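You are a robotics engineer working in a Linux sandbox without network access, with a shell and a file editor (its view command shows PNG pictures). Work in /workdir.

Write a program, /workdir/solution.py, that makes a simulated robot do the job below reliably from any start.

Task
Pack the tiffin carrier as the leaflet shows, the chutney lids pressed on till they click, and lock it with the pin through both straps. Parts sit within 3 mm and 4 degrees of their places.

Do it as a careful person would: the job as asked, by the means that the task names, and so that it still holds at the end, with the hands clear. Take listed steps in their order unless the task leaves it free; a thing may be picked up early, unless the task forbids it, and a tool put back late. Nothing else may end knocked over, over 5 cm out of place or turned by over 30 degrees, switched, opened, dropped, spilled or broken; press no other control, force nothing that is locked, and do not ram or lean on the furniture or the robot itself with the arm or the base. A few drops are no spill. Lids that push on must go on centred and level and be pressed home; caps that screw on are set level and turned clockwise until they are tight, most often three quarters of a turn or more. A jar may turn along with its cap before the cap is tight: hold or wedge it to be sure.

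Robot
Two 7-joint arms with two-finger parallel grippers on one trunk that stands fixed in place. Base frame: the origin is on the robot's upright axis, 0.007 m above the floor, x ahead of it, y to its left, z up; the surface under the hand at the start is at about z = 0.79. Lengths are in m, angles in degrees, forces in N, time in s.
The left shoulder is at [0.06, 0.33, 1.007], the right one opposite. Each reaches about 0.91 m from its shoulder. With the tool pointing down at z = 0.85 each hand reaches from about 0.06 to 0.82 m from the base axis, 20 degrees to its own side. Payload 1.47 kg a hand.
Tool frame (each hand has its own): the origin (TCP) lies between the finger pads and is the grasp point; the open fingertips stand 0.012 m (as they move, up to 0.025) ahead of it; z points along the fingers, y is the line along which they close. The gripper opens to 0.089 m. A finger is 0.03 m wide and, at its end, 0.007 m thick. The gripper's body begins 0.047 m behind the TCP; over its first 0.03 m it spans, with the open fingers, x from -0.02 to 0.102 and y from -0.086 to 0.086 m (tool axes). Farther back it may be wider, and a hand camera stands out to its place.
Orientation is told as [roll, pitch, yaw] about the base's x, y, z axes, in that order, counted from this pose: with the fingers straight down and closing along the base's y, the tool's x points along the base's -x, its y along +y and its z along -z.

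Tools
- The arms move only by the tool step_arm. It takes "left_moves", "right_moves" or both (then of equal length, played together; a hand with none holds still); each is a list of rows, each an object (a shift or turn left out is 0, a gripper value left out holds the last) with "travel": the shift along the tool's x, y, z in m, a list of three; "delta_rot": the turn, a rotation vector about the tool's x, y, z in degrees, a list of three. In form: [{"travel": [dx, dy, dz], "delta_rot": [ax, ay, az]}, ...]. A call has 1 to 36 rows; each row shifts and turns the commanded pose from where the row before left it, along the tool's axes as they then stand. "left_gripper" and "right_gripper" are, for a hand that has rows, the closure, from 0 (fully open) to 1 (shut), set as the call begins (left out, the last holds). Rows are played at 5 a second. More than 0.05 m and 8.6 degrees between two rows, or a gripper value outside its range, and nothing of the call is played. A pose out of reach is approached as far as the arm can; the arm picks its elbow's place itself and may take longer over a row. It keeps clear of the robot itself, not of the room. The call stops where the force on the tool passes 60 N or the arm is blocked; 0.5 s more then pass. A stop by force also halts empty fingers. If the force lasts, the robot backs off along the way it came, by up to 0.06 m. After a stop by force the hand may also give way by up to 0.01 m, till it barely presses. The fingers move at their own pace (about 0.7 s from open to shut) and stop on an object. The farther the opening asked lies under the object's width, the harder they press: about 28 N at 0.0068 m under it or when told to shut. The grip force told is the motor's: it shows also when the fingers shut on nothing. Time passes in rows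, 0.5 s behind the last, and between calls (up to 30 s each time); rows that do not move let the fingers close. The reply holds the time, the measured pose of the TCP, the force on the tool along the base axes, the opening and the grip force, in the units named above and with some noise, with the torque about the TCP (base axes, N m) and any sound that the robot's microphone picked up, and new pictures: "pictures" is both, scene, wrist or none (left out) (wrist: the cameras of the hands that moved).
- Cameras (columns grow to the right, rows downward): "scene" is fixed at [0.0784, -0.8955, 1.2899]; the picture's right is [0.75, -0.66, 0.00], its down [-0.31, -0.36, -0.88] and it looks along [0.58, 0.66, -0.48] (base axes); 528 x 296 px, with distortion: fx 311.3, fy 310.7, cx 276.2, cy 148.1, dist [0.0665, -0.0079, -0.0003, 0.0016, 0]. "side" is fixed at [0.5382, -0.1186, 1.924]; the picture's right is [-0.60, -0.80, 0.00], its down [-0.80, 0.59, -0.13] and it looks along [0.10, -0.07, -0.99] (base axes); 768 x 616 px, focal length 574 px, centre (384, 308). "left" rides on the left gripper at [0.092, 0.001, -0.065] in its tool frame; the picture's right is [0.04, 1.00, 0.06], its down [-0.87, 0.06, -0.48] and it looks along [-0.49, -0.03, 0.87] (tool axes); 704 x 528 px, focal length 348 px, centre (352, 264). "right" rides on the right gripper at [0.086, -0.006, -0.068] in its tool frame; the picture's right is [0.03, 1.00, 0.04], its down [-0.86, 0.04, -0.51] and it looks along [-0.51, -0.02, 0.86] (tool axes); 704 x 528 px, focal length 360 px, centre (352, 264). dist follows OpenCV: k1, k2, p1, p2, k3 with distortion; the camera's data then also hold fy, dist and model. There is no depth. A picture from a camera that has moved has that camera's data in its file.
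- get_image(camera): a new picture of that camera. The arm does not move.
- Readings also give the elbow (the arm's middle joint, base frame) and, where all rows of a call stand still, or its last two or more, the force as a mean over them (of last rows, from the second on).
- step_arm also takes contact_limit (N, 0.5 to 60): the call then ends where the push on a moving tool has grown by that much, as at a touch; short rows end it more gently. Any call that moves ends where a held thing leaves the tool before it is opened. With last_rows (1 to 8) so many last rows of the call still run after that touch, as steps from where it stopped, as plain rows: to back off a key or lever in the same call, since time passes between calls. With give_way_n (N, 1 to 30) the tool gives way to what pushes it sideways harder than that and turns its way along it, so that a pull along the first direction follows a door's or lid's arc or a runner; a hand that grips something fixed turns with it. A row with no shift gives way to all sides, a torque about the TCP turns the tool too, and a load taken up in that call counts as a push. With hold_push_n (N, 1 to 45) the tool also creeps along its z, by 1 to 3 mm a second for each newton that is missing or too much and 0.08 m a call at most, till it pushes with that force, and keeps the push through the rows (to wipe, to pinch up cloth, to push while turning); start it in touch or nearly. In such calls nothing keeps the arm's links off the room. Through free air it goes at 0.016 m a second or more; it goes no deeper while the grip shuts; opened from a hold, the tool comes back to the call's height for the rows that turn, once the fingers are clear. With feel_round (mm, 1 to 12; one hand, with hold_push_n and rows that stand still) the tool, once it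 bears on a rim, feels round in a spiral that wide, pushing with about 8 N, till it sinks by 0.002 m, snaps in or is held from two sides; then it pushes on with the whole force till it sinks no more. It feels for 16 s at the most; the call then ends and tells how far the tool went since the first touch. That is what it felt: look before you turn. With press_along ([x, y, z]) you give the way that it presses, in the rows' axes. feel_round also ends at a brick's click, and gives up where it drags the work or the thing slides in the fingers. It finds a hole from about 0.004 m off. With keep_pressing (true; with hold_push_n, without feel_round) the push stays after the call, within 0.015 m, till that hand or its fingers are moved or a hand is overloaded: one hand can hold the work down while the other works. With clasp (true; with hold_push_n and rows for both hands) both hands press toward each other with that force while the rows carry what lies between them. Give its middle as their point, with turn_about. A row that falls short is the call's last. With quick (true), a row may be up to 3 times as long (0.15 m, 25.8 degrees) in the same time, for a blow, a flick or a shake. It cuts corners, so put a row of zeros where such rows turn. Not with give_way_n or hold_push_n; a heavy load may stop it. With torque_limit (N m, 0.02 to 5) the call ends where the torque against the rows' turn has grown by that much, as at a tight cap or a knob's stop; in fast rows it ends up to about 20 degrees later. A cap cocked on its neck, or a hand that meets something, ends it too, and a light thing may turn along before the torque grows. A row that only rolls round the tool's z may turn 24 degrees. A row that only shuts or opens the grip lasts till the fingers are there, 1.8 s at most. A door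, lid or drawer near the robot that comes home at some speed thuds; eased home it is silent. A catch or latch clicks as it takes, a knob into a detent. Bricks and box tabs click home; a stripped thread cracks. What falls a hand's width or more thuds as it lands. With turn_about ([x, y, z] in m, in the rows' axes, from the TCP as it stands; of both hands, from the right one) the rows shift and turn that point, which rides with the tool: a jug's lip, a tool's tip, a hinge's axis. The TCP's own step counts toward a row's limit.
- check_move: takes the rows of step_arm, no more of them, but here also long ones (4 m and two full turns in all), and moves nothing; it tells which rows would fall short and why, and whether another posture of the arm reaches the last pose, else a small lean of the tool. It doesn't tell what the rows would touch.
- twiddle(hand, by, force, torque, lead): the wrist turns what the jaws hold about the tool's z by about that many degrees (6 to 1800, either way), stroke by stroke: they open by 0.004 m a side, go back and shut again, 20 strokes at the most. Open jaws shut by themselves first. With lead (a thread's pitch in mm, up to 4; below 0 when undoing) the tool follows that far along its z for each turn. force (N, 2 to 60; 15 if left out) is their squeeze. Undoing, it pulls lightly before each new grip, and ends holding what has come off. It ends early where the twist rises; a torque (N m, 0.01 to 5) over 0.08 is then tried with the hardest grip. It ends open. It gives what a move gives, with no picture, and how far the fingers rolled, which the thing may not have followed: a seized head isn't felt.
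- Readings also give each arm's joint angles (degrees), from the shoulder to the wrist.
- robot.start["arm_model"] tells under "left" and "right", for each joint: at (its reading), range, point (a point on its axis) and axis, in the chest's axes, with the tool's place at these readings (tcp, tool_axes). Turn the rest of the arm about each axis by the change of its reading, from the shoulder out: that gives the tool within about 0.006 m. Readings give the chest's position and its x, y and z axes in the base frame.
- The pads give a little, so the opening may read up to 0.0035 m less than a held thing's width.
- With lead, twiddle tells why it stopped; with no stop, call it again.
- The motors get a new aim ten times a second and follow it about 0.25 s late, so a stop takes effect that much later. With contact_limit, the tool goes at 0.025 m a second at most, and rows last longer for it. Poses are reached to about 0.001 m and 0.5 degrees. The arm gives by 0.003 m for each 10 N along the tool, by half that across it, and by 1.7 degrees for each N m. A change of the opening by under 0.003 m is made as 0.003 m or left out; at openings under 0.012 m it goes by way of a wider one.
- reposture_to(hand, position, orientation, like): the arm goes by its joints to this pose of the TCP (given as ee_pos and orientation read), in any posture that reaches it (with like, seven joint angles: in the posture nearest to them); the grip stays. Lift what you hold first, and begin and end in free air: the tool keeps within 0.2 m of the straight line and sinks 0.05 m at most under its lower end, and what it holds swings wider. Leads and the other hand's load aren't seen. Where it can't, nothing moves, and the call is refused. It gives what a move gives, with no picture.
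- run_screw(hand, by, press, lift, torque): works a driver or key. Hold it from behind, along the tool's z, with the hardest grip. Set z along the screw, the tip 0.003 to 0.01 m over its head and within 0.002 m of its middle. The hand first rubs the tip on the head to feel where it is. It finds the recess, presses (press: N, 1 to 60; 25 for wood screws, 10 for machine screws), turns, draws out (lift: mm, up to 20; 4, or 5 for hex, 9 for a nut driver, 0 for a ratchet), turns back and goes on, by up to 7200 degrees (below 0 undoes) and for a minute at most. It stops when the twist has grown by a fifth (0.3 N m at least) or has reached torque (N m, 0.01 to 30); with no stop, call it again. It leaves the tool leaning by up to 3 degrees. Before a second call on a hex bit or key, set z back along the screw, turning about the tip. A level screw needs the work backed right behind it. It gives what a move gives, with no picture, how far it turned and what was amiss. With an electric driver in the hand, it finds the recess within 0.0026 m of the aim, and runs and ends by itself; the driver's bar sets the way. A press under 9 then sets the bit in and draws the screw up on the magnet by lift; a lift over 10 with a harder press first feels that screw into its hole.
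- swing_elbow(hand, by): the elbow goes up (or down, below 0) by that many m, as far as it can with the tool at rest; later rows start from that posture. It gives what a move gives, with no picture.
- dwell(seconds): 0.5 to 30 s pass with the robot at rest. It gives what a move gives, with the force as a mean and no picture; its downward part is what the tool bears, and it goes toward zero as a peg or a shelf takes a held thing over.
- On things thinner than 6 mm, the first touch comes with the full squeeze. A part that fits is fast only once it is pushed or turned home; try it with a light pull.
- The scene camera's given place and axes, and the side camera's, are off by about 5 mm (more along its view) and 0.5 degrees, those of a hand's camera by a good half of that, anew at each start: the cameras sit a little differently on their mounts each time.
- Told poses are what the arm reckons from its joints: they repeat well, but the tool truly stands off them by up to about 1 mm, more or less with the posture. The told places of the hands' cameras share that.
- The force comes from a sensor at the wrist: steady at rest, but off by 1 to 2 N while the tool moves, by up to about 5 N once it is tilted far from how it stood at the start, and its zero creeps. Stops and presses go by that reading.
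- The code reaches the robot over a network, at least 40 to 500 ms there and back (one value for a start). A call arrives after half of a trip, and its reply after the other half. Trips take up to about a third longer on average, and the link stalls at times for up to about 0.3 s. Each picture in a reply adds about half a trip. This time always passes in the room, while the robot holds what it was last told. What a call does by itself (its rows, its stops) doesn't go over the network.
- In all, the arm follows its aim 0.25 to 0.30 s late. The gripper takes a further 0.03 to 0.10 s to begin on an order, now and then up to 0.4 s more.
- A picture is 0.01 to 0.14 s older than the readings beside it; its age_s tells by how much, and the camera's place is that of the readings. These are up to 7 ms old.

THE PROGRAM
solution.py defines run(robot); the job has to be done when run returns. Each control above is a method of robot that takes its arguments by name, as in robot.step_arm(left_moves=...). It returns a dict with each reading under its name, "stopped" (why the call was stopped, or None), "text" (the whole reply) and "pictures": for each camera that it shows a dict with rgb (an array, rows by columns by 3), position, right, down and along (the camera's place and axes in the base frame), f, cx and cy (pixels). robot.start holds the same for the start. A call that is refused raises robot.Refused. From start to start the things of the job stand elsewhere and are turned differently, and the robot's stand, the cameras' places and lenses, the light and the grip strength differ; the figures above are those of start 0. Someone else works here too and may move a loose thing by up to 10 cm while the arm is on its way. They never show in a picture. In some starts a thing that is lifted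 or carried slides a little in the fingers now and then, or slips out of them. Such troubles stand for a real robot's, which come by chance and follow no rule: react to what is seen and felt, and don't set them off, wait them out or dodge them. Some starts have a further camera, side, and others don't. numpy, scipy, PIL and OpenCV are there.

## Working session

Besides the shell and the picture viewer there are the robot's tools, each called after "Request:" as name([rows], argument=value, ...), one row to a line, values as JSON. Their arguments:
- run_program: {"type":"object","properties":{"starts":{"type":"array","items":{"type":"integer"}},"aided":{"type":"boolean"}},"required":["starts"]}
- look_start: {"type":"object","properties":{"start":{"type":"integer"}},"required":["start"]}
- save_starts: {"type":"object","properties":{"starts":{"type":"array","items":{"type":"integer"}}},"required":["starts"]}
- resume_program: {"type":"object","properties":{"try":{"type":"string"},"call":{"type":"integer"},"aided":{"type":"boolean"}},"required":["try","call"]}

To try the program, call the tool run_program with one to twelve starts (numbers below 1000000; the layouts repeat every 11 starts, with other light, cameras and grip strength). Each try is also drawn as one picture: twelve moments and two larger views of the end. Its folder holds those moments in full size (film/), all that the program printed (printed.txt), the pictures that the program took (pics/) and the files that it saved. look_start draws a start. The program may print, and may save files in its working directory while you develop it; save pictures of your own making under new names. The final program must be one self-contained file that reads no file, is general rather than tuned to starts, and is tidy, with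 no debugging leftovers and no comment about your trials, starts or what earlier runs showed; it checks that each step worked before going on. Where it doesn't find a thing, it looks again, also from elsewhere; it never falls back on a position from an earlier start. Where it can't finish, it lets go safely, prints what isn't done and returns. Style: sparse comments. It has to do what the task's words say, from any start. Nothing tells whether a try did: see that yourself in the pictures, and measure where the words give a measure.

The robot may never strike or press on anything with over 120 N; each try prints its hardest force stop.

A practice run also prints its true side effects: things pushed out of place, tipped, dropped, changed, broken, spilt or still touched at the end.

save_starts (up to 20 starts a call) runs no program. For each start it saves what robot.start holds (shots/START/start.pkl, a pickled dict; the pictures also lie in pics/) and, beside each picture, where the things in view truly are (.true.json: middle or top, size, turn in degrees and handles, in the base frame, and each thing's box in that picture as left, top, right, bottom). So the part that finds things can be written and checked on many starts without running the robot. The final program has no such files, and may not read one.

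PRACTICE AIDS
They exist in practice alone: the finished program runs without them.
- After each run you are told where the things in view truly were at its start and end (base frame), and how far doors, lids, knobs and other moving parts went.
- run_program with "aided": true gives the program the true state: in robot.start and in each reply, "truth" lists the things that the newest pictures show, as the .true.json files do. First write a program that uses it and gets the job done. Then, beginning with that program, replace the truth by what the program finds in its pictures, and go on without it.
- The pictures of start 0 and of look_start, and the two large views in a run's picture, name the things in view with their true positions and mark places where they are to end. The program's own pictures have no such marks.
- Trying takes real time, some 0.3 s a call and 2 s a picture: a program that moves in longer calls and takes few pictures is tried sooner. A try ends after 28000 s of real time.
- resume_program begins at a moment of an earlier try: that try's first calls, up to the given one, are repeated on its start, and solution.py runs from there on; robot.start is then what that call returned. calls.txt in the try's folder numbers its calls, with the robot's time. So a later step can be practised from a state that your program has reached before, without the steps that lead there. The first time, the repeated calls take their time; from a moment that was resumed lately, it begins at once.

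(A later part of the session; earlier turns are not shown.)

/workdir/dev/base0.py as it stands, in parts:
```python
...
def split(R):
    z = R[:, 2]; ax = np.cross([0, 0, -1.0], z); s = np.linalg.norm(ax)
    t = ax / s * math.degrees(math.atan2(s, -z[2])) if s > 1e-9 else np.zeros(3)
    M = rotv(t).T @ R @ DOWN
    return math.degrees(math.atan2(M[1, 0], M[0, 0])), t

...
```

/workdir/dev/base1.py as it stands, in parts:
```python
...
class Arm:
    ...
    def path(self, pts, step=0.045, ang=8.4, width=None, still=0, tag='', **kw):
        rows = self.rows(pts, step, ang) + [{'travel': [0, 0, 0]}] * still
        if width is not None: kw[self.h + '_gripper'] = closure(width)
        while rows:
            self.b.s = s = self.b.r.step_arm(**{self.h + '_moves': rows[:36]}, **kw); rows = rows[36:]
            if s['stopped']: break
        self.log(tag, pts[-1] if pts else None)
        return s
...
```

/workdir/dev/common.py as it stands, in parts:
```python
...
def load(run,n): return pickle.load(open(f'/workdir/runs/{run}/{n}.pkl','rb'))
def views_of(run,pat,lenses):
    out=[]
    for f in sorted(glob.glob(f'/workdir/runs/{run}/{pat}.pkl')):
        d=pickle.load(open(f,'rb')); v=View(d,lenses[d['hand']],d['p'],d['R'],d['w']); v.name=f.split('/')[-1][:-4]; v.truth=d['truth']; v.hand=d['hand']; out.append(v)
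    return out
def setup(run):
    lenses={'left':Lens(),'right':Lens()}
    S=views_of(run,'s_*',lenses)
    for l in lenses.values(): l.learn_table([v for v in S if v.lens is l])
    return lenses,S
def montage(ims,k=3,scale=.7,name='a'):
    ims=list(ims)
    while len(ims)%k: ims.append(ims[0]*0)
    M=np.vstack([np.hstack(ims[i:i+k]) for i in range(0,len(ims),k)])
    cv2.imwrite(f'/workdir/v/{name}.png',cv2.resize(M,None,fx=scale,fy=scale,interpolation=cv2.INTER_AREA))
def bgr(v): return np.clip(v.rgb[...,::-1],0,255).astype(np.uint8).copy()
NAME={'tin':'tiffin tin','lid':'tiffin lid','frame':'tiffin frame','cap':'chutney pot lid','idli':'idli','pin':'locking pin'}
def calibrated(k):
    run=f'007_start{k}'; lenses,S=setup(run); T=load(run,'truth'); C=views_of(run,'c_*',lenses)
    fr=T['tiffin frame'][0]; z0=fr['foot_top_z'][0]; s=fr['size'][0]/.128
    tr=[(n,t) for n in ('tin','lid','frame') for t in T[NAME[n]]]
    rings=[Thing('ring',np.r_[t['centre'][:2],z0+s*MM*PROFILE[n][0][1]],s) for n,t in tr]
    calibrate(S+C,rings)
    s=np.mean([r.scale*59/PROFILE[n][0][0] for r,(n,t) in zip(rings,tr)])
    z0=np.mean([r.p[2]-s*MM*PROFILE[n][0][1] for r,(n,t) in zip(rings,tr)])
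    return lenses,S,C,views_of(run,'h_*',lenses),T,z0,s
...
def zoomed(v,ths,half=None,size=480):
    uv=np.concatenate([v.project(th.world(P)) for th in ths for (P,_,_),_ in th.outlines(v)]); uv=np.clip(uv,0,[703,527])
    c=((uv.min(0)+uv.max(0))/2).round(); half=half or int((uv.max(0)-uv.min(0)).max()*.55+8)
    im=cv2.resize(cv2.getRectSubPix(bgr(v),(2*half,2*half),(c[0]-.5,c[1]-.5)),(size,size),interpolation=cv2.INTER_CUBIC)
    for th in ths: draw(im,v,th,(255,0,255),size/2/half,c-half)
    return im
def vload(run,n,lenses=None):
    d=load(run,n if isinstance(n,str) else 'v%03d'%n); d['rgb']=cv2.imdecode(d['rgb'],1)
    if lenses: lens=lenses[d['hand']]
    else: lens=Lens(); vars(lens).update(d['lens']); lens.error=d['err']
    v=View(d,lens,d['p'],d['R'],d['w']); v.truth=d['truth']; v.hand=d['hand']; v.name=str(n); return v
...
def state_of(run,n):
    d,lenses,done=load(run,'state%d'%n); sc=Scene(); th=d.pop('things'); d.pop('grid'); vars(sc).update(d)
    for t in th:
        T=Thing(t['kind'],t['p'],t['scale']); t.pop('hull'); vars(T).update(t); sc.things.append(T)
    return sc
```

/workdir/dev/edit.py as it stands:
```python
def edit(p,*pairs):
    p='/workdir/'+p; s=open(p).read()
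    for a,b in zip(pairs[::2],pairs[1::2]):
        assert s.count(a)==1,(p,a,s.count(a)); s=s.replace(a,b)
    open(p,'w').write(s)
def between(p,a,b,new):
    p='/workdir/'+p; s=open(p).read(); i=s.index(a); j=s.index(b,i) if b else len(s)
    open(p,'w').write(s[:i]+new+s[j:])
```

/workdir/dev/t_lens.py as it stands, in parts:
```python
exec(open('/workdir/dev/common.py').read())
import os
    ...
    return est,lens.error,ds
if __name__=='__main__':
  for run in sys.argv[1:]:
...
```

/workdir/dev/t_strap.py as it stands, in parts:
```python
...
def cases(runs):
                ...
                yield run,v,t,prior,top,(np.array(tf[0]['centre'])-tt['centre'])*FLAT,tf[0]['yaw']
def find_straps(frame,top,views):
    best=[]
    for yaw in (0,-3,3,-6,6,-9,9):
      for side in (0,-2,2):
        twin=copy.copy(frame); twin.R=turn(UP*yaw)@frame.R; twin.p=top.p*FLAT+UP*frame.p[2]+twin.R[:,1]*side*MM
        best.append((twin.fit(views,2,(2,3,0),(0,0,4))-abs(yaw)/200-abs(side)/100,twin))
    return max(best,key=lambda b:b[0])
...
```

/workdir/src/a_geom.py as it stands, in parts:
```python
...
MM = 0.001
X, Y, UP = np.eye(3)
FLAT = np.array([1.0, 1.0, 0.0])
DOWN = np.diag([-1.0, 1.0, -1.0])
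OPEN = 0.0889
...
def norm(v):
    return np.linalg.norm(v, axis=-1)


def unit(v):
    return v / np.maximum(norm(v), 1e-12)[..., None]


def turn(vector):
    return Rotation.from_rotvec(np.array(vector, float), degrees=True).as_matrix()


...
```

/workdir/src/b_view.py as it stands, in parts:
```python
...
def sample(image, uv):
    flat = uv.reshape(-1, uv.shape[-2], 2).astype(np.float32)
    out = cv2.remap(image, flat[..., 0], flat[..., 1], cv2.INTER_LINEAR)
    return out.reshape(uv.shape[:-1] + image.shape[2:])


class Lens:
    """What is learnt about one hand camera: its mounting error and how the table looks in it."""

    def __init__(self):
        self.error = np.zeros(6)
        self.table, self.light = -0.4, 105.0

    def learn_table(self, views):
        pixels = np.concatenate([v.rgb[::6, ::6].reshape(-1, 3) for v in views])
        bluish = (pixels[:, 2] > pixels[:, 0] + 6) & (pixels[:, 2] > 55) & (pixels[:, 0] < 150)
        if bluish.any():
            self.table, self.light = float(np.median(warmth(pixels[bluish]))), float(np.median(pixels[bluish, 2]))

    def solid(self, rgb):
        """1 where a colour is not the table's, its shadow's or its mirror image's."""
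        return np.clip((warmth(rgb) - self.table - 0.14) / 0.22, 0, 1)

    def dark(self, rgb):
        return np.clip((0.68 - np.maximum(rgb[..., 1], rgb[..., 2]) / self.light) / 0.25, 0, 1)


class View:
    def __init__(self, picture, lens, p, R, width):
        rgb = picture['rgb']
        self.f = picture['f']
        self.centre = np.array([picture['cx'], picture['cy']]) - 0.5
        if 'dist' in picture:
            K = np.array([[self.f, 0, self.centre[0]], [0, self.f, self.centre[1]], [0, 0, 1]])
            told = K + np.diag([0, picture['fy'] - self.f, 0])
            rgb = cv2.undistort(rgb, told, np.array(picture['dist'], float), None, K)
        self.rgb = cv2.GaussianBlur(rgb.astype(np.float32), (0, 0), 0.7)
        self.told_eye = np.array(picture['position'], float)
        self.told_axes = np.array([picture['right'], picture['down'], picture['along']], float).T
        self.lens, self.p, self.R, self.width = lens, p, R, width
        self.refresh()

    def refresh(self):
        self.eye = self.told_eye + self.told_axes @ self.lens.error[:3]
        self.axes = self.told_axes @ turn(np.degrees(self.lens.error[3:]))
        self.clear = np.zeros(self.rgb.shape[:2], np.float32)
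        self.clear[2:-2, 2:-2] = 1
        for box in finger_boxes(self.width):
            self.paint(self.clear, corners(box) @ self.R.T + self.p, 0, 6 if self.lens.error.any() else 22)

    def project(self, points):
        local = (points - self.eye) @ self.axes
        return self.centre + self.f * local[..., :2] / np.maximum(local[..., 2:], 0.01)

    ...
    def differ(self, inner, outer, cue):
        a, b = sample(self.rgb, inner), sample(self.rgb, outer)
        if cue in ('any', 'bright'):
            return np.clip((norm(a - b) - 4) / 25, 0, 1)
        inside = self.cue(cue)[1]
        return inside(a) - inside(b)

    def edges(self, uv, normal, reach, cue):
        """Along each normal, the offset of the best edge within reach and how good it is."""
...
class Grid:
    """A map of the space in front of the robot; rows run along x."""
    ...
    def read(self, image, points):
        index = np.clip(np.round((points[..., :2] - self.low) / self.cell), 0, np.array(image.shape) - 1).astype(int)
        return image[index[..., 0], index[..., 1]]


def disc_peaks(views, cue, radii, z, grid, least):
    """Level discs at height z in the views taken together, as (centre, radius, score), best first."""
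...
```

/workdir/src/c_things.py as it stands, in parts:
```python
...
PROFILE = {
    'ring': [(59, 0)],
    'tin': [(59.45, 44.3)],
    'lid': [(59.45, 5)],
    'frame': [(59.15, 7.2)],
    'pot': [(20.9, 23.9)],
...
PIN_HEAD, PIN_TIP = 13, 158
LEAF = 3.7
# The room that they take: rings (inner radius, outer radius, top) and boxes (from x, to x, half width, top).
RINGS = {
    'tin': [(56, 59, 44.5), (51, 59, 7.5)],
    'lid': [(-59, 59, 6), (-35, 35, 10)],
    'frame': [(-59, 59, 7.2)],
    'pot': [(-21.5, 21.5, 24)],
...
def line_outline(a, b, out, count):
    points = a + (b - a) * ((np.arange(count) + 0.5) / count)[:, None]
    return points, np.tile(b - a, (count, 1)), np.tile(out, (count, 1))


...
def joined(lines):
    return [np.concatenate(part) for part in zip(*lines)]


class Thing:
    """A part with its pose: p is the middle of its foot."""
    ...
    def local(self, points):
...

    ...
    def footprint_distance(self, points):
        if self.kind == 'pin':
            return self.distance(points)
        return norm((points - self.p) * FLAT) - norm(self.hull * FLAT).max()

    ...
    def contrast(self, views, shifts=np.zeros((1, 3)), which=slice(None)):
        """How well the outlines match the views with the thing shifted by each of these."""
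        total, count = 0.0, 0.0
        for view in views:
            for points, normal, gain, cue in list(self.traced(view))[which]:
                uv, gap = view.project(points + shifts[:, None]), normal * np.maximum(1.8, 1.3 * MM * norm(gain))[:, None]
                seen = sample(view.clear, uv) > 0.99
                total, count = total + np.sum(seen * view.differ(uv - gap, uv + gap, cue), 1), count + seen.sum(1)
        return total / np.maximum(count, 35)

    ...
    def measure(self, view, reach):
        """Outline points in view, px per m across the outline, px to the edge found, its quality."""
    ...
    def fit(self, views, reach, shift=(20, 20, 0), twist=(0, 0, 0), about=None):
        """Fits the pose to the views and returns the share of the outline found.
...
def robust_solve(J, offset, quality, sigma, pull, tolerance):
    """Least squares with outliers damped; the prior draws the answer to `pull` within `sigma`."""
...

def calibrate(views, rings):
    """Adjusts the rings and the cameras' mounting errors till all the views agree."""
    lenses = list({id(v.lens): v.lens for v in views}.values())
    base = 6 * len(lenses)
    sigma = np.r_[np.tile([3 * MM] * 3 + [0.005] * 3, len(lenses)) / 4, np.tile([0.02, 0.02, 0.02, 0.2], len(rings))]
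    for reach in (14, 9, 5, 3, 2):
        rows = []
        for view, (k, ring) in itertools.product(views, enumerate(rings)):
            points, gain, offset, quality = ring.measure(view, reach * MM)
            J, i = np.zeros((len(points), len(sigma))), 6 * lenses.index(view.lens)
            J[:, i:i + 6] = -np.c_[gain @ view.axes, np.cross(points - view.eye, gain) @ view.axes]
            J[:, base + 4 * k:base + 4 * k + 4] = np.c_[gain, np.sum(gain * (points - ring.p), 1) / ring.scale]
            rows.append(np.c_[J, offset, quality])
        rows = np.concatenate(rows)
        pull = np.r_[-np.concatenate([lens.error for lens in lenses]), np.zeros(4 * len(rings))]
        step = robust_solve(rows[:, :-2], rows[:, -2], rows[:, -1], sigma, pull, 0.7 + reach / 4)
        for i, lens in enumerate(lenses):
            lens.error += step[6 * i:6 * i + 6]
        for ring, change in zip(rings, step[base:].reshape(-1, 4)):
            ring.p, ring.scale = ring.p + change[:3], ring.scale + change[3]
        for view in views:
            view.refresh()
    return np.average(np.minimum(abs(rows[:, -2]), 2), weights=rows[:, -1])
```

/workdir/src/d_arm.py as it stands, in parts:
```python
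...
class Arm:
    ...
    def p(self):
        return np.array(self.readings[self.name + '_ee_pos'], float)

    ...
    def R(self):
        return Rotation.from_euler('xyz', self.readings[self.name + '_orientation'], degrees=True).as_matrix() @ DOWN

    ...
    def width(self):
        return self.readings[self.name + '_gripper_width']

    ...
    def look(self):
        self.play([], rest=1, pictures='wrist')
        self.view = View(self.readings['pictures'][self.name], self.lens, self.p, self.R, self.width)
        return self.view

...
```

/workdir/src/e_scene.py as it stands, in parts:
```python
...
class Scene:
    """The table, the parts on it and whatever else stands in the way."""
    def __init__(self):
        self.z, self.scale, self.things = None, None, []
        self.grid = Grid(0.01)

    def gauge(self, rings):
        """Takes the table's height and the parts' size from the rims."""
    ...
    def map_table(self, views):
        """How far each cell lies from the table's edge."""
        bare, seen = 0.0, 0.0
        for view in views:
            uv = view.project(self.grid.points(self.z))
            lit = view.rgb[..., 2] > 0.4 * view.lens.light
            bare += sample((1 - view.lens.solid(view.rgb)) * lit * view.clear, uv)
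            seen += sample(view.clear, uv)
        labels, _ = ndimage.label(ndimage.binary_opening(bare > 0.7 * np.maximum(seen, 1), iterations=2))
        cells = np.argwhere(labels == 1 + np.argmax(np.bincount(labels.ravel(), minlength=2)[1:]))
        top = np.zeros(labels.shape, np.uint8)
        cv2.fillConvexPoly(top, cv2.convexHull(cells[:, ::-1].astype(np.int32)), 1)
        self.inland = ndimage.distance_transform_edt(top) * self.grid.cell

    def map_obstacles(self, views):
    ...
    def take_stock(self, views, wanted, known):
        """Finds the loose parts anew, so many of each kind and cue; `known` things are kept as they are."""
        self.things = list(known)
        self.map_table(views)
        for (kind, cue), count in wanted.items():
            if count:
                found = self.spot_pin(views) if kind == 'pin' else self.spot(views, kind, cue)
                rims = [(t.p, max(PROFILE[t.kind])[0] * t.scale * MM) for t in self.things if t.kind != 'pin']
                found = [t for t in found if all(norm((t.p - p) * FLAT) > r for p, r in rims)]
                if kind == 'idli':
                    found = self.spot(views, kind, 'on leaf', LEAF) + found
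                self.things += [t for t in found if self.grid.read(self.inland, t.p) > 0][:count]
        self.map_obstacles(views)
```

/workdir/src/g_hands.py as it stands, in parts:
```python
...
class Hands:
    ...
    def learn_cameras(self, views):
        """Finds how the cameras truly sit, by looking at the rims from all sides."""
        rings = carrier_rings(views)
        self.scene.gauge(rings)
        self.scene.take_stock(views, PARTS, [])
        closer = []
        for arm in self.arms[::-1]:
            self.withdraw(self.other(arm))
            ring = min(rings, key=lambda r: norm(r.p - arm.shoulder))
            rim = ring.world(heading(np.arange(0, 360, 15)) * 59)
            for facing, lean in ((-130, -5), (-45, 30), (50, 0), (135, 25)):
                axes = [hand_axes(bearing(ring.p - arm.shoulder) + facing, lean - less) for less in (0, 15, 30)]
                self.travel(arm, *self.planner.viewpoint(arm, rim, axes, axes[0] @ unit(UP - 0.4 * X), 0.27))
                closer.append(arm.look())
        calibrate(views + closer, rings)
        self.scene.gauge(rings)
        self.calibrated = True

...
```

```bash
cd /workdir && cat > dev/t_pad.py <<'EOF'
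exec(open('/workdir/dev/common.py').read())
import os
def truth_cal(k):
    run=f'007_start{k}'; lenses,S=setup(run); T=load(run,'truth'); C=views_of(run,'c_*',lenses)
    fr=T['tiffin frame'][0]; z0=fr['foot_top_z'][0]; s=fr['size'][0]/.128
    rings=[Thing('ring',np.r_[t['centre'][:2],z0+s*MM*PROFILE[n][0][1]],s*PROFILE[n][0][0]/59) for n in ('tin','lid','frame') for t in T[NAME[n]]]
    for lens in lenses.values():
        V=[v for v in S+C if v.lens is lens]
        for reach in (14,9,5,3,2,2):
            rows=[]
            for v,t in itertools.product(V,rings):
                P,g,o,q=t.measure(v,reach*MM); rows.append(np.c_[-g@v.axes,-np.cross(P-v.eye,g)@v.axes,-g,o,q])
            rows=np.concatenate(rows); st=robust_solve(rows[:,:-2],rows[:,-2],rows[:,-1],np.r_[[.01]*3,[.02]*3,[.0001]*3],np.r_[-lens.error,0,0,0],.7+reach/4)
            lens.error+=st[:6]
            for v in V: v.refresh()
        lens.off=st[6:]
    return {h:vars(l) for h,l in lenses.items()}
if not os.path.exists('/workdir/dev/truecal.pkl'): pickle.dump({k:truth_cal(k) for k in range(11)},open('/workdir/dev/truecal.pkl','wb'))
TC=pickle.load(open('/workdir/dev/truecal.pkl','rb'))
def start_view(k,h,lens):
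    d=pickle.load(open(f'/workdir/shots/{k}/start.pkl','rb'))
    R=Rotation.from_euler('xyz',d[h+'_orientation'],degrees=True).as_matrix()@DOWN
    return View(d['pictures'][h],lens,np.array(d[h+'_ee_pos']),R,d[h+'_gripper_width'])
E=np.array([[(15,51.4,-3),(15,51.4,9),(1,1,0)],[(15,47.8,10.5),(15,50.5,10.5),(1,0,1)],[(-12,44.4,10),(11,44.4,10),(0,-1,1)],[(-15,44.4,-22),(-15,44.4,7),(-1,-1,0)]],float)
if __name__=='__main__':
  for it in range(2):
    res=[]
    for k in range(11):
      for h in('left','right'):
        lens=Lens(); vars(lens).update(TC[k][h]); v=start_view(k,h,lens); v.rgb=255-v.rgb; row=[]
        for side in(-1,1):
            for a,b,out in E*[1,side,1]:
                P,t,o=line_outline(a,b,out,20); P=P*MM@v.R.T+v.p; ac=unit(np.cross(t@v.R.T,P-v.eye)); ac*=np.sign(ac@(v.R@out))[:,None]
                n=ac@v.axes[:,:2]; g=v.f/((P-v.eye)@v.axes[:,2])/norm(n)*(ac@(v.R@unit(out)))
                off,q=v.edges(v.project(P),unit(n),7,'bright'); d=np.where(q>.3,off/g*1e3,np.nan)
                row.append([np.nanmedian(d[:10]),np.nanmedian(d[10:])])
        res.append(np.reshape(row,(2,4,2)))
        if it: print(k,h[0],np.nanmean(res[-1],2).round(1).ravel(),(lens.error[:3]*1e3).round(1),(lens.off*1e3).round(1))
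    m=np.nanmean(np.nanmedian(res,0),0); print(np.nanmedian(res,0).round(2).reshape(2,8))
    for e,(d0,d1) in zip(E,m): e[0]+=unit(e[2])*(1.5*d0-.5*d1); e[1]+=unit(e[2])*(1.5*d1-.5*d0)
  print(E.round(2))
EOF
time python -W ignore dev/t_pad.py
```

```text
[[ 0.75  0.75 -0.22 -0.24  0.17  0.19 -0.49 -0.51]
 [ 0.49  0.5  -0.08 -0.06  0.18  0.17 -0.19 -0.2 ]]
0 l [-0.6 -0.3  0.4  0.8  0.5  0.7 -0.7 -0.6] [-1.7 -0.8 -2.8] [ 0.1 -0.1  0.1]
0 r [ 0.2 -0.1 -0.4 -0.2 -0.1 -0.   0.1  0.3] [-1.3  0.2 -3.9] [0.2 0.4 0.1]
1 l [ 0.5  1.4  0.4 -0.6 -0.1  1.3  1.2  0.3] [ 0.4 -0.6  6. ] [-0.2 -0.2 -0.2]
1 r [-0.8 -0.1  0.6  1.   0.5  0.5 -0.4 -0.8] [-2.1  0.6 -2.6] [ 0.3 -0.1  0. ]
2 l [-0.2 -0.2 -0.1  0.2 -0.1 -0.2 -0.1  0.2] [3.8 0.5 1.8] [-0.1  0.2  0. ]
2 r [-0.1  0.2 -0.   0.  -0.3  0.2  0.2  0.2] [-3.4  3.3 -0.9] [0.2 0.  0. ]
3 l [ 0.2  0.9  0.3 -0.4 -0.1  0.8  0.5  0.1] [-2.1 -1.5 -1.8] [-0.1  0.3 -0.2]
3 r [-0.4 -0.8 -0.2  0.7  0.2 -0.1 -0.5 -0.4] [-0.4 -1.7  3.7] [-0.8  0.6 -0.2]
4 l [-0.5  0.2  0.1  0.2 -0.  -0.  -0.1 -0. ] [-0.8 -3.  -8.7] [-0.1  1.1 -0. ]
4 r [ 0.2  0.3  0.1  0.   0.2  0.3 -0.3 -0.3] [ 3.3  0.5 -2.2] [ 0.2 -0.  -0. ]
5 l [ 0.3  1.6  0.6 -0.3  0.1  1.5  0.8 -0. ] [-1.3 -1.  -2.6] [-0.3  0.6 -0.1]
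5 r [ 0.4  0.6  0.1 -0.3 -0.3  0.5  0.4  0.4] [ 2.8 -1.5 -0.7] [-0.5 -0.6 -0. ]
6 l [ 0.3  0.9  0.1 -0.6 -0.2  1.3  0.8  0.2] [-0.3 -0.9  3.1] [-0.2 -0.2 -0. ]
6 r [ 0.1 -0.2 -0.4 -0.2 -0.4 -0.4 -0.   0.4] [-0.8 -1.9  0.8] [ 0.5 -0.2  0.1]
7 l [ 0.3 -0.5 -1.  -0.6 -0.7 -0.7  0.1  0.8] [-0.9  3.4 -5.6] [-0.3 -0.3 -0. ]
7 r [ 0.5 -0.1 -0.6 -0.5 -0.3 -0.3  0.   0.4] [0.8 1.3 2.6] [-0.2  0.   0. ]
8 l [ 0.1  0.3 -0.1 -0.1  0.   0.3  0.1  0.1] [-0.9  0.2 -3.8] [ 0.2 -0.6  0.1]
8 r [ 0.2  0.4  0.  -0.2 -0.1  0.3  0.1  0. ] [-1.2 -2.   0.5] [ 0.6 -0.1  0. ]
9 l [ 0.2 -0.7 -1.  -0.5 -0.6 -1.  -0.2  0.7] [ 0.5  0.2 -0.5] [-0.   0.2  0.1]
9 r [-0.1 -0.7 -0.6  0.  -0.3 -0.9 -0.5  0.3] [-0.5 -1.9  0.1] [ 1.  -0.1  0.1]
10 l [ 0.  -0.1 -0.3 -0.1 -0.  -0.2 -0.1  0.1] [-0.   1.4 -8.3] [-0.5 -0.3  0. ]
10 r [-0.5 -0.3  0.1  0.5 -0.2 -0.3 -0.1  0.1] [-3.1 -2.2  4.3] [0.1 0.4 0.1]
[[ 0.13  0.12 -0.07 -0.09 -0.    0.01 -0.16 -0.15]
 [-0.13 -0.13  0.08  0.09  0.01 -0.01  0.15  0.16]]
[[[ 15.44  51.84  -3.  ]
  [ 15.44  51.84   9.  ]
  [  1.     1.     0.  ]]

 [[ 14.9   47.8   10.4 ]
  [ 14.89  50.5   10.39]
  [  1.     0.     1.  ]]

 [[-12.    44.27  10.13]
  [ 11.    44.27  10.13]
  [  0.    -1.     1.  ]]

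 [[-14.76  44.64 -22.  ]
  [-14.75  44.65   7.  ]
  [ -1.    -1.     0.  ]]]
real	0m4.771s
user	0m4.097s
sys	0m0.545s
```

```bash
cd /workdir && python - <<'EOF'
exec(open('dev/edit.py').read())
edit('src/b_view.py',
'''    """What is learnt about one hand camera: its mounting error and how the table looks in it."""

    def __init__(self):
        self.error = np.zeros(6)
''','''    """What is learnt about one hand camera: how the table looks in it and how far its told pose is off."""

    def __init__(self):
        # The shift and turn on its bracket, then the shift of the whole hand.
        self.error = np.zeros(9)
''',
'''        self.lens, self.p, self.R, self.width = lens, p, R, width
''','''        self.lens, self.told_p, self.R, self.width = lens, p - lens.error[6:], R, width
''',
'''        self.eye = self.told_eye + self.told_axes @ self.lens.error[:3]
        self.axes = self.told_axes @ turn(np.degrees(self.lens.error[3:]))
''','''        shift, spin, offset = self.lens.error.reshape(3, 3)
        self.p, self.eye = self.told_p + offset, self.told_eye + self.told_axes @ shift + offset
        self.axes = self.told_axes @ turn(np.degrees(spin))
''',
'''        if cue in ('any', 'bright'):
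            strength, quality, clear = norm(fall) / 1.7 if cue == 'any' else fall.mean(-1), 1.0, 6
''','''        if cue in ('any', 'bright', 'dim'):
            strength, quality, clear = {'any': norm(fall) / 1.7, 'bright': fall.mean(-1), 'dim': -fall.mean(-1)}[cue], 1.0, 6
''')
edit('src/c_things.py',
'''LEAF = 3.7
''','''LEAF = 3.7
# The edges of a wide open finger as the hand's camera sees them: from, to and outward, in the tool frame.
FINGER_EDGES = np.array([((15.45, 51.85, -3), (15.45, 51.85, 9), (1, 1, 0)), ((14.9, 47.8, 10.4), (14.9, 50.5, 10.4), (1, 0, 1)),
                         ((-12, 44.25, 10.15), (11, 44.25, 10.15), (0, -1, 1)),
                         ((-14.75, 44.65, -22), (-14.75, 44.65, 7), (-1, -1, 0))])
''',
'''        if self.kind == 'pin':
            head =''','''        if self.kind == 'fingers':
            return [(joined([line_outline(*edge * [1, side, 1], 8) for edge in FINGER_EDGES for side in (-1, 1)]), 'dim')]
        if self.kind == 'pin':
            head =''')
between('src/c_things.py','def calibrate(',None,'''def calibrate(views, rings):
    """Adjusts the rings and the cameras' errors till all the views agree, also with the open fingers in them."""
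    lenses = list({id(v.lens): v.lens for v in views}.values())
    base = 9 * len(lenses)
    spread = np.r_[np.array([2.5, 2.5, 5]) * MM, [0.005] * 3, [OFFSET] * 3] / 4
    sigma = np.r_[np.tile(spread, len(lenses)), np.tile([0.02, 0.02, 0.02, 0.2], len(rings))]
    for reach in (14, 9, 5, 3, 2, 1.5):
        rows = []
        for view in views:
            fingers = Thing('fingers', view.p, 1)
            fingers.R = view.R
            for k, thing in enumerate(rings + [fingers] * (view.width > OPEN - 0.5 * MM and reach < 4)):
                points, gain, offset, quality = thing.measure(view, reach * MM)
                J, i = np.zeros((len(points), len(sigma))), 9 * lenses.index(view.lens)
                J[:, i:i + 6] = -np.c_[gain @ view.axes, np.cross(points - view.eye, gain) @ view.axes]
                if thing is not fingers:
                    J[:, i + 6:i + 9] = -gain
                    J[:, base + 4 * k:base + 4 * k + 4] = np.c_[gain, np.sum(gain * (points - thing.p), 1) / thing.scale]
                rows.append(np.c_[J, offset, quality])
        rows = np.concatenate(rows)
        pull = np.r_[-np.concatenate([lens.error for lens in lenses]), np.zeros(4 * len(rings))]
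        step = robust_solve(rows[:, :-2], rows[:, -2], rows[:, -1], sigma, pull, 0.7 + reach / 4)
        for lens, change in zip(lenses, step[:base].reshape(-1, 9)):
            lens.error += change
        for ring, change in zip(rings, step[base:].reshape(-1, 4)):
            ring.p, ring.scale = ring.p + change[:3], ring.scale + change[3]
        for view in views:
            view.refresh()
''')
edit('src/c_things.py','''            seen = sample(view.clear, uv) > 0.99
            if seen.any():''','''            seen = (sample(view.clear, uv) > 0.99) | (self.kind == 'fingers')
            if seen.any():''')
edit('dev/common.py',"lens.error=d['err']","lens.error=np.r_[d['err'],0,0,0][:9]")
EOF
cat > dev/t_cal.py <<'EOF'
exec(open('/workdir/dev/common.py').read())
def start_view(k,h,lens):
    d=pickle.load(open(f'/workdir/shots/{k}/start.pkl','rb'))
    R=Rotation.from_euler('xyz',d[h+'_orientation'],degrees=True).as_matrix()@DOWN
    return View(d['pictures'][h],lens,np.array(d[h+'_ee_pos']),R,d[h+'_gripper_width'])
for fing,OFFSET in((0,1e-6),(1,1e-6),(1,.0003),(1,.001)):
  out=[]
  for k in range(11):
    run=f'007_start{k}'; lenses,S=setup(run); T=load(run,'truth'); C=views_of(run,'c_*',lenses); H=views_of(run,'h_*',lenses)
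    fr=T['tiffin frame'][0]; z0=fr['foot_top_z'][0]; s=fr['size'][0]/.128
    tr=[(n,t) for n in ('tin','lid','frame') for t in T[NAME[n]]]
    rings=[Thing('ring',np.r_[t['centre'][:2],z0+s*MM*PROFILE[n][0][1]],s) for n,t in tr]
    calibrate(S+C+[start_view(k,h,l) for h,l in lenses.items()]*4*fing,rings)
    sc=Scene(); sc.gauge(rings); d=[]
    for v in C+H:
        for (n,t),r in zip(tr,rings):
            if norm(r.p-v.eye)<.33:
                u=copy.copy(r)
                if u.fit([v],3)>.7 and len(u.measure(v,MM)[0])>50: d.append(np.r_[(u.p-r.p)[:2],(u.p-t['centre'])[:2]]*1e3)
    d=np.array(d); out.append([(sc.z-z0)*1e3,(sc.scale/s-1)*100,np.sqrt((d[:,:2]**2).sum(1).mean()),np.sqrt((d[:,2:]**2).sum(1).mean())])
  out=np.array(out); print(fing,OFFSET,'z, s%, self, truth: mean',out.mean(0).round(2),'sd',out.std(0).round(2),'max',abs(out).max(0).round(2))
EOF
time python -W ignore dev/t_cal.py
```

```text
0 1e-06 z, s%, self, truth: mean [-0.07  0.02  1.22  1.48] sd [0.99 0.26 0.85 0.71] max [2.24 0.54 3.36 3.36]
1 1e-06 z, s%, self, truth: mean [-0.04  0.13  1.23  1.5 ] sd [0.98 0.25 0.75 0.59] max [2.   0.61 3.05 3.  ]
1 0.0003 z, s%, self, truth: mean [-0.08  0.14  1.18  1.4 ] sd [0.71 0.22 0.85 0.74] max [1.54 0.58 3.23 3.24]
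1 0.001 z, s%, self, truth: mean [-0.16  0.16  1.18  1.38] sd [0.47 0.22 0.85 0.74] max [1.   0.59 3.17 3.21]
real	0m24.528s
user	0m42.546s
sys	0m0.597s
```

```bash
cd /workdir && sed -i 's/np.sqrt((d\[:,:2\]\*\*2).sum(1).mean()),np.sqrt((d\[:,2:\]\*\*2).sum(1).mean())/np.percentile(norm(d[:,:2]),70),np.percentile(norm(d[:,2:]),70)/; s/in((0,1e-6),(1,1e-6),(1,.0003),(1,.001))/in((0,1e-6),(1,1e-6),(1,.001),(1,.003))/' dev/t_cal.py && python -W ignore dev/t_cal.py
```

```text
0 1e-06 z, s%, self, truth: mean [-0.07  0.02  0.92  1.3 ] sd [0.99 0.26 1.08 0.9 ] max [2.24 0.54 4.07 3.92]
1 1e-06 z, s%, self, truth: mean [-0.04  0.13  0.94  1.26] sd [0.98 0.25 0.9  0.68] max [2.   0.61 3.42 3.16]
1 0.001 z, s%, self, truth: mean [-0.16  0.16  0.97  1.21] sd [0.47 0.22 1.06 0.85] max [1.   0.59 3.88 3.61]
1 0.003 z, s%, self, truth: mean [-0.18  0.17  0.97  1.23] sd [0.44 0.23 1.06 0.85] max [0.91 0.6  3.86 3.6 ]
```

```bash
cd /workdir && sed -i 's/in((0,1e-6),(1,1e-6),(1,.001),(1,.003))/in((1,.001),)/' dev/t_cal.py && cat >> dev/t_cal.py <<'EOF'
  print(out.round(2).T)
EOF
python - <<'EOF'
s=open('/workdir/dev/t_cal.py').read()
s=s.replace("    d=np.array(d);","    d=np.array(d)\n    if np.percentile(norm(d[:,:2]),70)>1.2: print(k,d.round(1).tolist(),[((r.p[:2]-t['centre'][:2])*1e3).round(1) for (n,t),r in zip(tr,rings)])\n   ")
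open('/workdir/dev/t_cal.py','w').write(s)
EOF
python -W ignore dev/t_cal.py
```

```text
2 [[0.4, 0.1, 0.5, 0.1], [0.1, 0.3, 0.6, 0.4], [0.0, -0.0, 0.1, -0.0], [0.2, -0.2, -0.2, -0.5], [-0.0, 0.0, 0.1, 0.1], [0.1, 0.2, 0.2, 0.2], [-0.3, 0.1, -0.7, -0.2], [-0.1, 0.0, -0.5, -0.3], [0.1, -0.2, -0.3, -0.5], [0.0, 0.1, -0.4, -0.2], [5.3, -2.9, 4.9, -3.2], [5.3, -2.0, 4.9, -2.3], [4.5, -3.5, 4.8, -3.7], [5.2, -2.0, 5.7, -1.9], [3.8, 0.5, 3.4, 0.2], [3.7, -1.4, 3.9, -1.6], [0.6, 2.6, 0.7, 2.7]] [array([0.4, 0.1]), array([-0.4, -0.3]), array([0.1, 0. ]), array([ 0.3, -0.2])]
5 [[0.2, 0.0, 0.3, -0.0], [0.2, -0.1, 0.9, 0.1], [0.0, 0.4, 0.2, 0.4], [-0.1, -0.5, 0.0, -0.5], [0.0, -0.1, 0.1, -0.1], [-0.1, 0.1, 0.6, 0.3], [0.0, 0.1, 0.7, 0.3], [-0.0, -0.1, 0.7, 0.1], [0.2, -0.1, 0.9, 0.1], [-2.8, 2.2, -2.1, 2.5], [-2.7, 2.3, -2.3, 2.2], [-2.4, 1.8, -1.7, 2.0], [-2.9, 1.7, -2.5, 1.7]] [array([ 0.1, -0. ]), array([0.7, 0.2]), array([-0.2, -0.1]), array([ 0.4, -0.1])]
6 [[-0.2, 0.1, -0.8, 0.2], [-0.0, 0.4, 0.1, 1.1], [0.1, 0.4, -0.5, 0.4], [0.1, -0.2, -0.5, -0.2], [-0.2, -0.4, -0.8, -0.3], [0.1, -0.2, 0.2, 0.5], [-0.1, -0.1, 0.0, 0.6], [-0.2, -0.2, -0.1, 0.5], [0.2, -0.1, 0.3, 0.6], [-3.3, 2.6, -3.1, 3.3], [-3.0, -0.8, -2.9, -0.1], [-2.7, 0.5, -2.6, 1.2], [-1.8, -0.8, -2.3, -0.8], [-0.3, -1.1, -0.5, -1.0]] [array([-0.6,  0. ]), array([0.1, 0.7]), array([-0.2,  0.1]), array([0.1, 0.7])]
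9 [[-1.3, 0.0, -1.7, -0.3], [-2.0, 0.2, -2.2, 0.7], [-0.7, 0.0, -1.1, -0.3], [0.1, 0.6, -0.2, 1.2], [0.1, 0.0, -0.3, -0.3], [0.1, -0.1, -0.2, 0.5], [-0.1, -0.0, -0.3, 0.5], [0.0, -0.2, -0.2, 0.3], [0.0, -0.3, -0.2, 0.2], [-2.7, -0.9, -2.9, -1.0], [1.9, -0.6, 1.3, -0.7], [2.9, -0.3, 2.7, -0.5]] [array([-0.4, -0.3]), array([-0.3,  0.5]), array([-0.5, -0.1]), array([-0.2, -0.2])]
1 0.001 z, s%, self, truth: mean [-0.16  0.16  0.97  1.21] sd [0.47 0.22 1.06 0.85] max [1.   0.59 3.88 3.61]
[[-0.39 -0.19 -0.23  0.33 -0.17  1.   -0.19 -0.92 -0.51 -0.39 -0.14]
 [-0.09  0.59  0.03  0.13  0.23  0.19  0.54  0.14  0.19 -0.06 -0.12]
 [ 0.35  0.3   3.88  0.39  0.38  1.52  1.21  0.24  0.34  1.76  0.29]
 [ 0.49  0.53  3.61  1.07  1.03  1.61  1.25  0.65  0.91  1.66  0.52]]
```

```bash
cd /workdir && sed -i 's/\[OFFSET\] \* 3/[MM] * 3/' src/c_things.py && cat > dev/t1.py <<'EOF'
exec(open('/workdir/dev/common.py').read())
run='012_start4'; V=[vload(run,n) for n in range(50,58)]
st=sorted(int(f.split('state')[-1][:-4]) for f in glob.glob(f'/workdir/runs/{run}/state*.pkl')); sc=state_of(run,st[-1])
mm=sc.scale*MM; print(sc.scale,[u for v in V for u in v.truth if u['name']=='tiffin tin'][:2])
for c,_,s in disc_peaks(V,'solid',[59.45*mm],sc.z+44.3*mm,Grid(2*MM),.1)[:6]:
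    t=Thing('tin',c-UP*44.3*mm,sc.scale); print(c,s,t.fit(V,4),t.contrast(V),[round(t.contrast([v])[0],2) for v in V],sc.grid.read(sc.inland,t.p))
    if c[1]>.3: montage([zoomed(v,[t],size=340) for v in V[:4]],4,1)
print([(t.kind,t.p) for t in sc.things])
EOF
python dev/t1.py
```

```text
1.0914327765165277 [{'name': 'tiffin tin', 'centre': [0.65, 0.38, 0.733], 'size': [0.129, 0.129, 0.049], 'yaw': 141.0, 'tilt': 0, 'foot_top_z': [0.709, 0.757]}, {'name': 'tiffin tin', 'centre': [0.591, 0.0, 0.738], 'size': [0.129, 0.129, 0.049], 'yaw': -115.0, 'tilt': 0, 'foot_top_z': [0.713, 0.762]}]
[0.65   0.376  0.7569] 0.7876577 0.9198813056379822 [0.7685] [np.float64(0.59), np.float64(0.63), np.float64(0.82), np.float64(0.88), np.float64(0.0), np.float64(0.0), np.float64(0.46), np.float64(0.94)] 0.0
[0.592  0.     0.7569] 0.6228931 0.4428904428904429 [0.5494] [np.float64(0.51), np.float64(0.32), np.float64(0.32), np.float64(0.46), np.float64(0.0), np.float64(0.82), np.float64(0.8), np.float64(0.72)] 0.07211102550927978
[0.694  0.21   0.7569] 0.18243755 0.13366336633663367 [0.1488] [np.float64(0.22), np.float64(0.13), np.float64(0.13), np.float64(0.0), np.float64(0.0), np.float64(0.0), np.float64(0.21), np.float64(0.23)] 0.07615773105863909
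[ 0.91   -0.382   0.7569] 0.17394838 0.11764705882352941 [0.146] [np.float64(0.0), np.float64(0.0), np.float64(0.0), np.float64(0.13), np.float64(0.22), np.float64(0.0), np.float64(0.16), np.float64(0.1)] 0.23
[ 1.106  -0.634   0.7569] 0.17260392 0.3333333333333333 [0.2384] [np.float64(0.0), np.float64(0.0), np.float64(0.0), np.float64(0.0), np.float64(0.0), np.float64(0.0), np.float64(0.0), np.float64(0.24)] 0.0
[ 1.102  -0.656   0.7569] 0.17164253 0.34782608695652173 [0.249] [np.float64(0.0), np.float64(0.0), np.float64(0.0), np.float64(0.0), np.float64(0.0), np.float64(0.0), np.float64(0.0), np.float64(0.25)] 0.01
[('frame', array([ 0.5906, -0.0011,  0.7085])), ('tin', array([ 0.5907, -0.0007,  0.7133])), ('idli', array([0.6204, 0.0001, 0.7177])), ('idli', array([0.5754, 0.0251, 0.7177])), ('idli', array([ 0.5764, -0.026 ,  0.7177])), ('lid', array([0.7575, 0.0122, 0.7085])), ('dish', array([0.7215, 0.2114, 0.7085])), ('pot', array([ 0.6271, -0.4734,  0.7085])), ('pot', array([ 0.6099, -0.4038,  0.7085])), ('cap', array([ 0.5272, -0.483 ,  0.7085])), ('cap', array([ 0.4772, -0.3961,  0.7085])), ('pin', array([ 0.7675, -0.4962,  0.7151]))]
```

View /workdir/v/a.png

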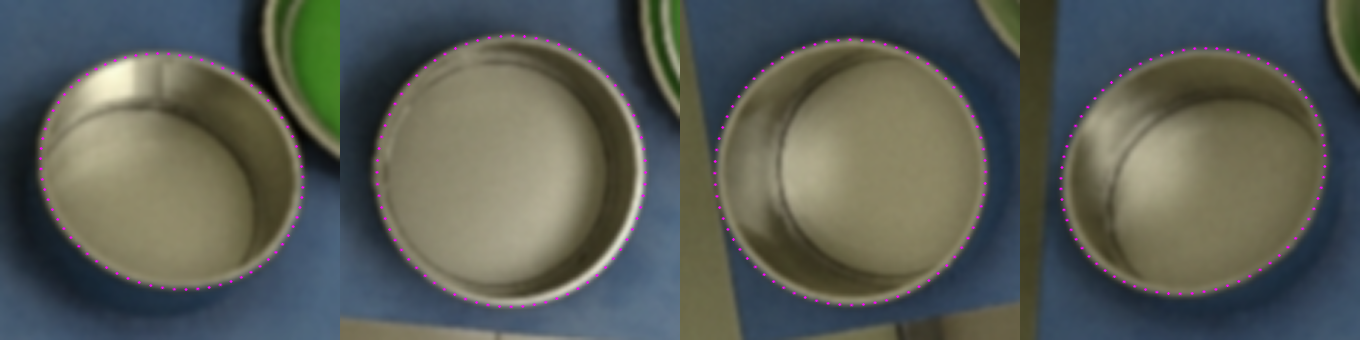

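```bash
cd /workdir && python - <<'EOF'
exec(open('dev/edit.py').read())
edit('src/e_scene.py',
'''        self.grid = Grid(0.01)
''','''        self.grid = Grid(0.01)
        self.inland, self.room = np.zeros(self.grid.xy.shape[:2]), None
''',
'''        top = np.zeros(labels.shape, np.uint8)
''','''        top = (self.inland > 0).astype(np.uint8)
''',
'''        self.inland = ndimage.distance_transform_edt(top) * self.grid.cell
''','''        self.inland = (ndimage.distance_transform_edt(top) - ndimage.distance_transform_edt(1 - top)) * self.grid.cell
''',
'''"""How far each cell lies from the table's edge."""''','''"""How far each cell lies inside the table's edge."""''',
'''self.grid.read(self.inland, t.p) > 0][:count]''','''self.grid.read(self.inland, t.p) > -0.04][:count]''')
edit('src/g_hands.py','''unit(UP - 0.4 * X), 0.27))
''','''unit(UP - 0.4 * X), 0.27), OPEN)
''','''        self.scene.gauge(rings)
        self.calibrated = True''','''        self.scene.gauge(rings)
        for arm in self.arms:
            arm.aim = arm.p, arm.R
        self.calibrated = True''')
edit('src/d_arm.py',"""        return np.array(self.readings[self.name + '_ee_pos'], float)""","""        return self.readings[self.name + '_ee_pos'] + self.lens.error[6:]""")
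EOF
cat > dev/t2.py <<'EOF'
src=open('/workdir/dev/t_strap.py').read(); exec(src[:src.index('def find_straps')])
ims=[]
for run,v,t,prior,top,d,yaw in cases(sys.argv[1:]):
    e=t.local(v.eye)
    if abs(e[0])<45 and abs(e[1])<60 and v.width>0 and (top.kind=='lid' or int(v.name[1:])%5==0):
        t.p=top.p*FLAT+d+UP*t.p[2]; t.R=turn(UP*yaw); im=zoomed(v,[t,top],size=350); cv2.putText(im,run[-1]+v.name,(5,25),0,.7,(0,255,255),2); ims.append(im); print(run,v.name,e.round(),end='; ')
montage(ims[:12],4,1)
EOF
python dev/t2.py 012_start6 012_start0 012_start4
```

```text
012_start6 v045 [ -2. -14. 255.]; 012_start6 v070 [ 15.   7. 283.]; 012_start6 v078 [ 15.   4. 283.]; 012_start6 v082 [ 14.   8. 283.]; 012_start0 v035 [ -7.  14. 255.]; 012_start0 v050 [-41.   6. 261.]; 012_start0 v055 [  7.  41. 289.]; 012_start0 v065 [  9.  22. 342.]; 012_start4 v045 [-15. -12. 303.]; 012_start4 v060 [ -2. -29. 253.]; 
```

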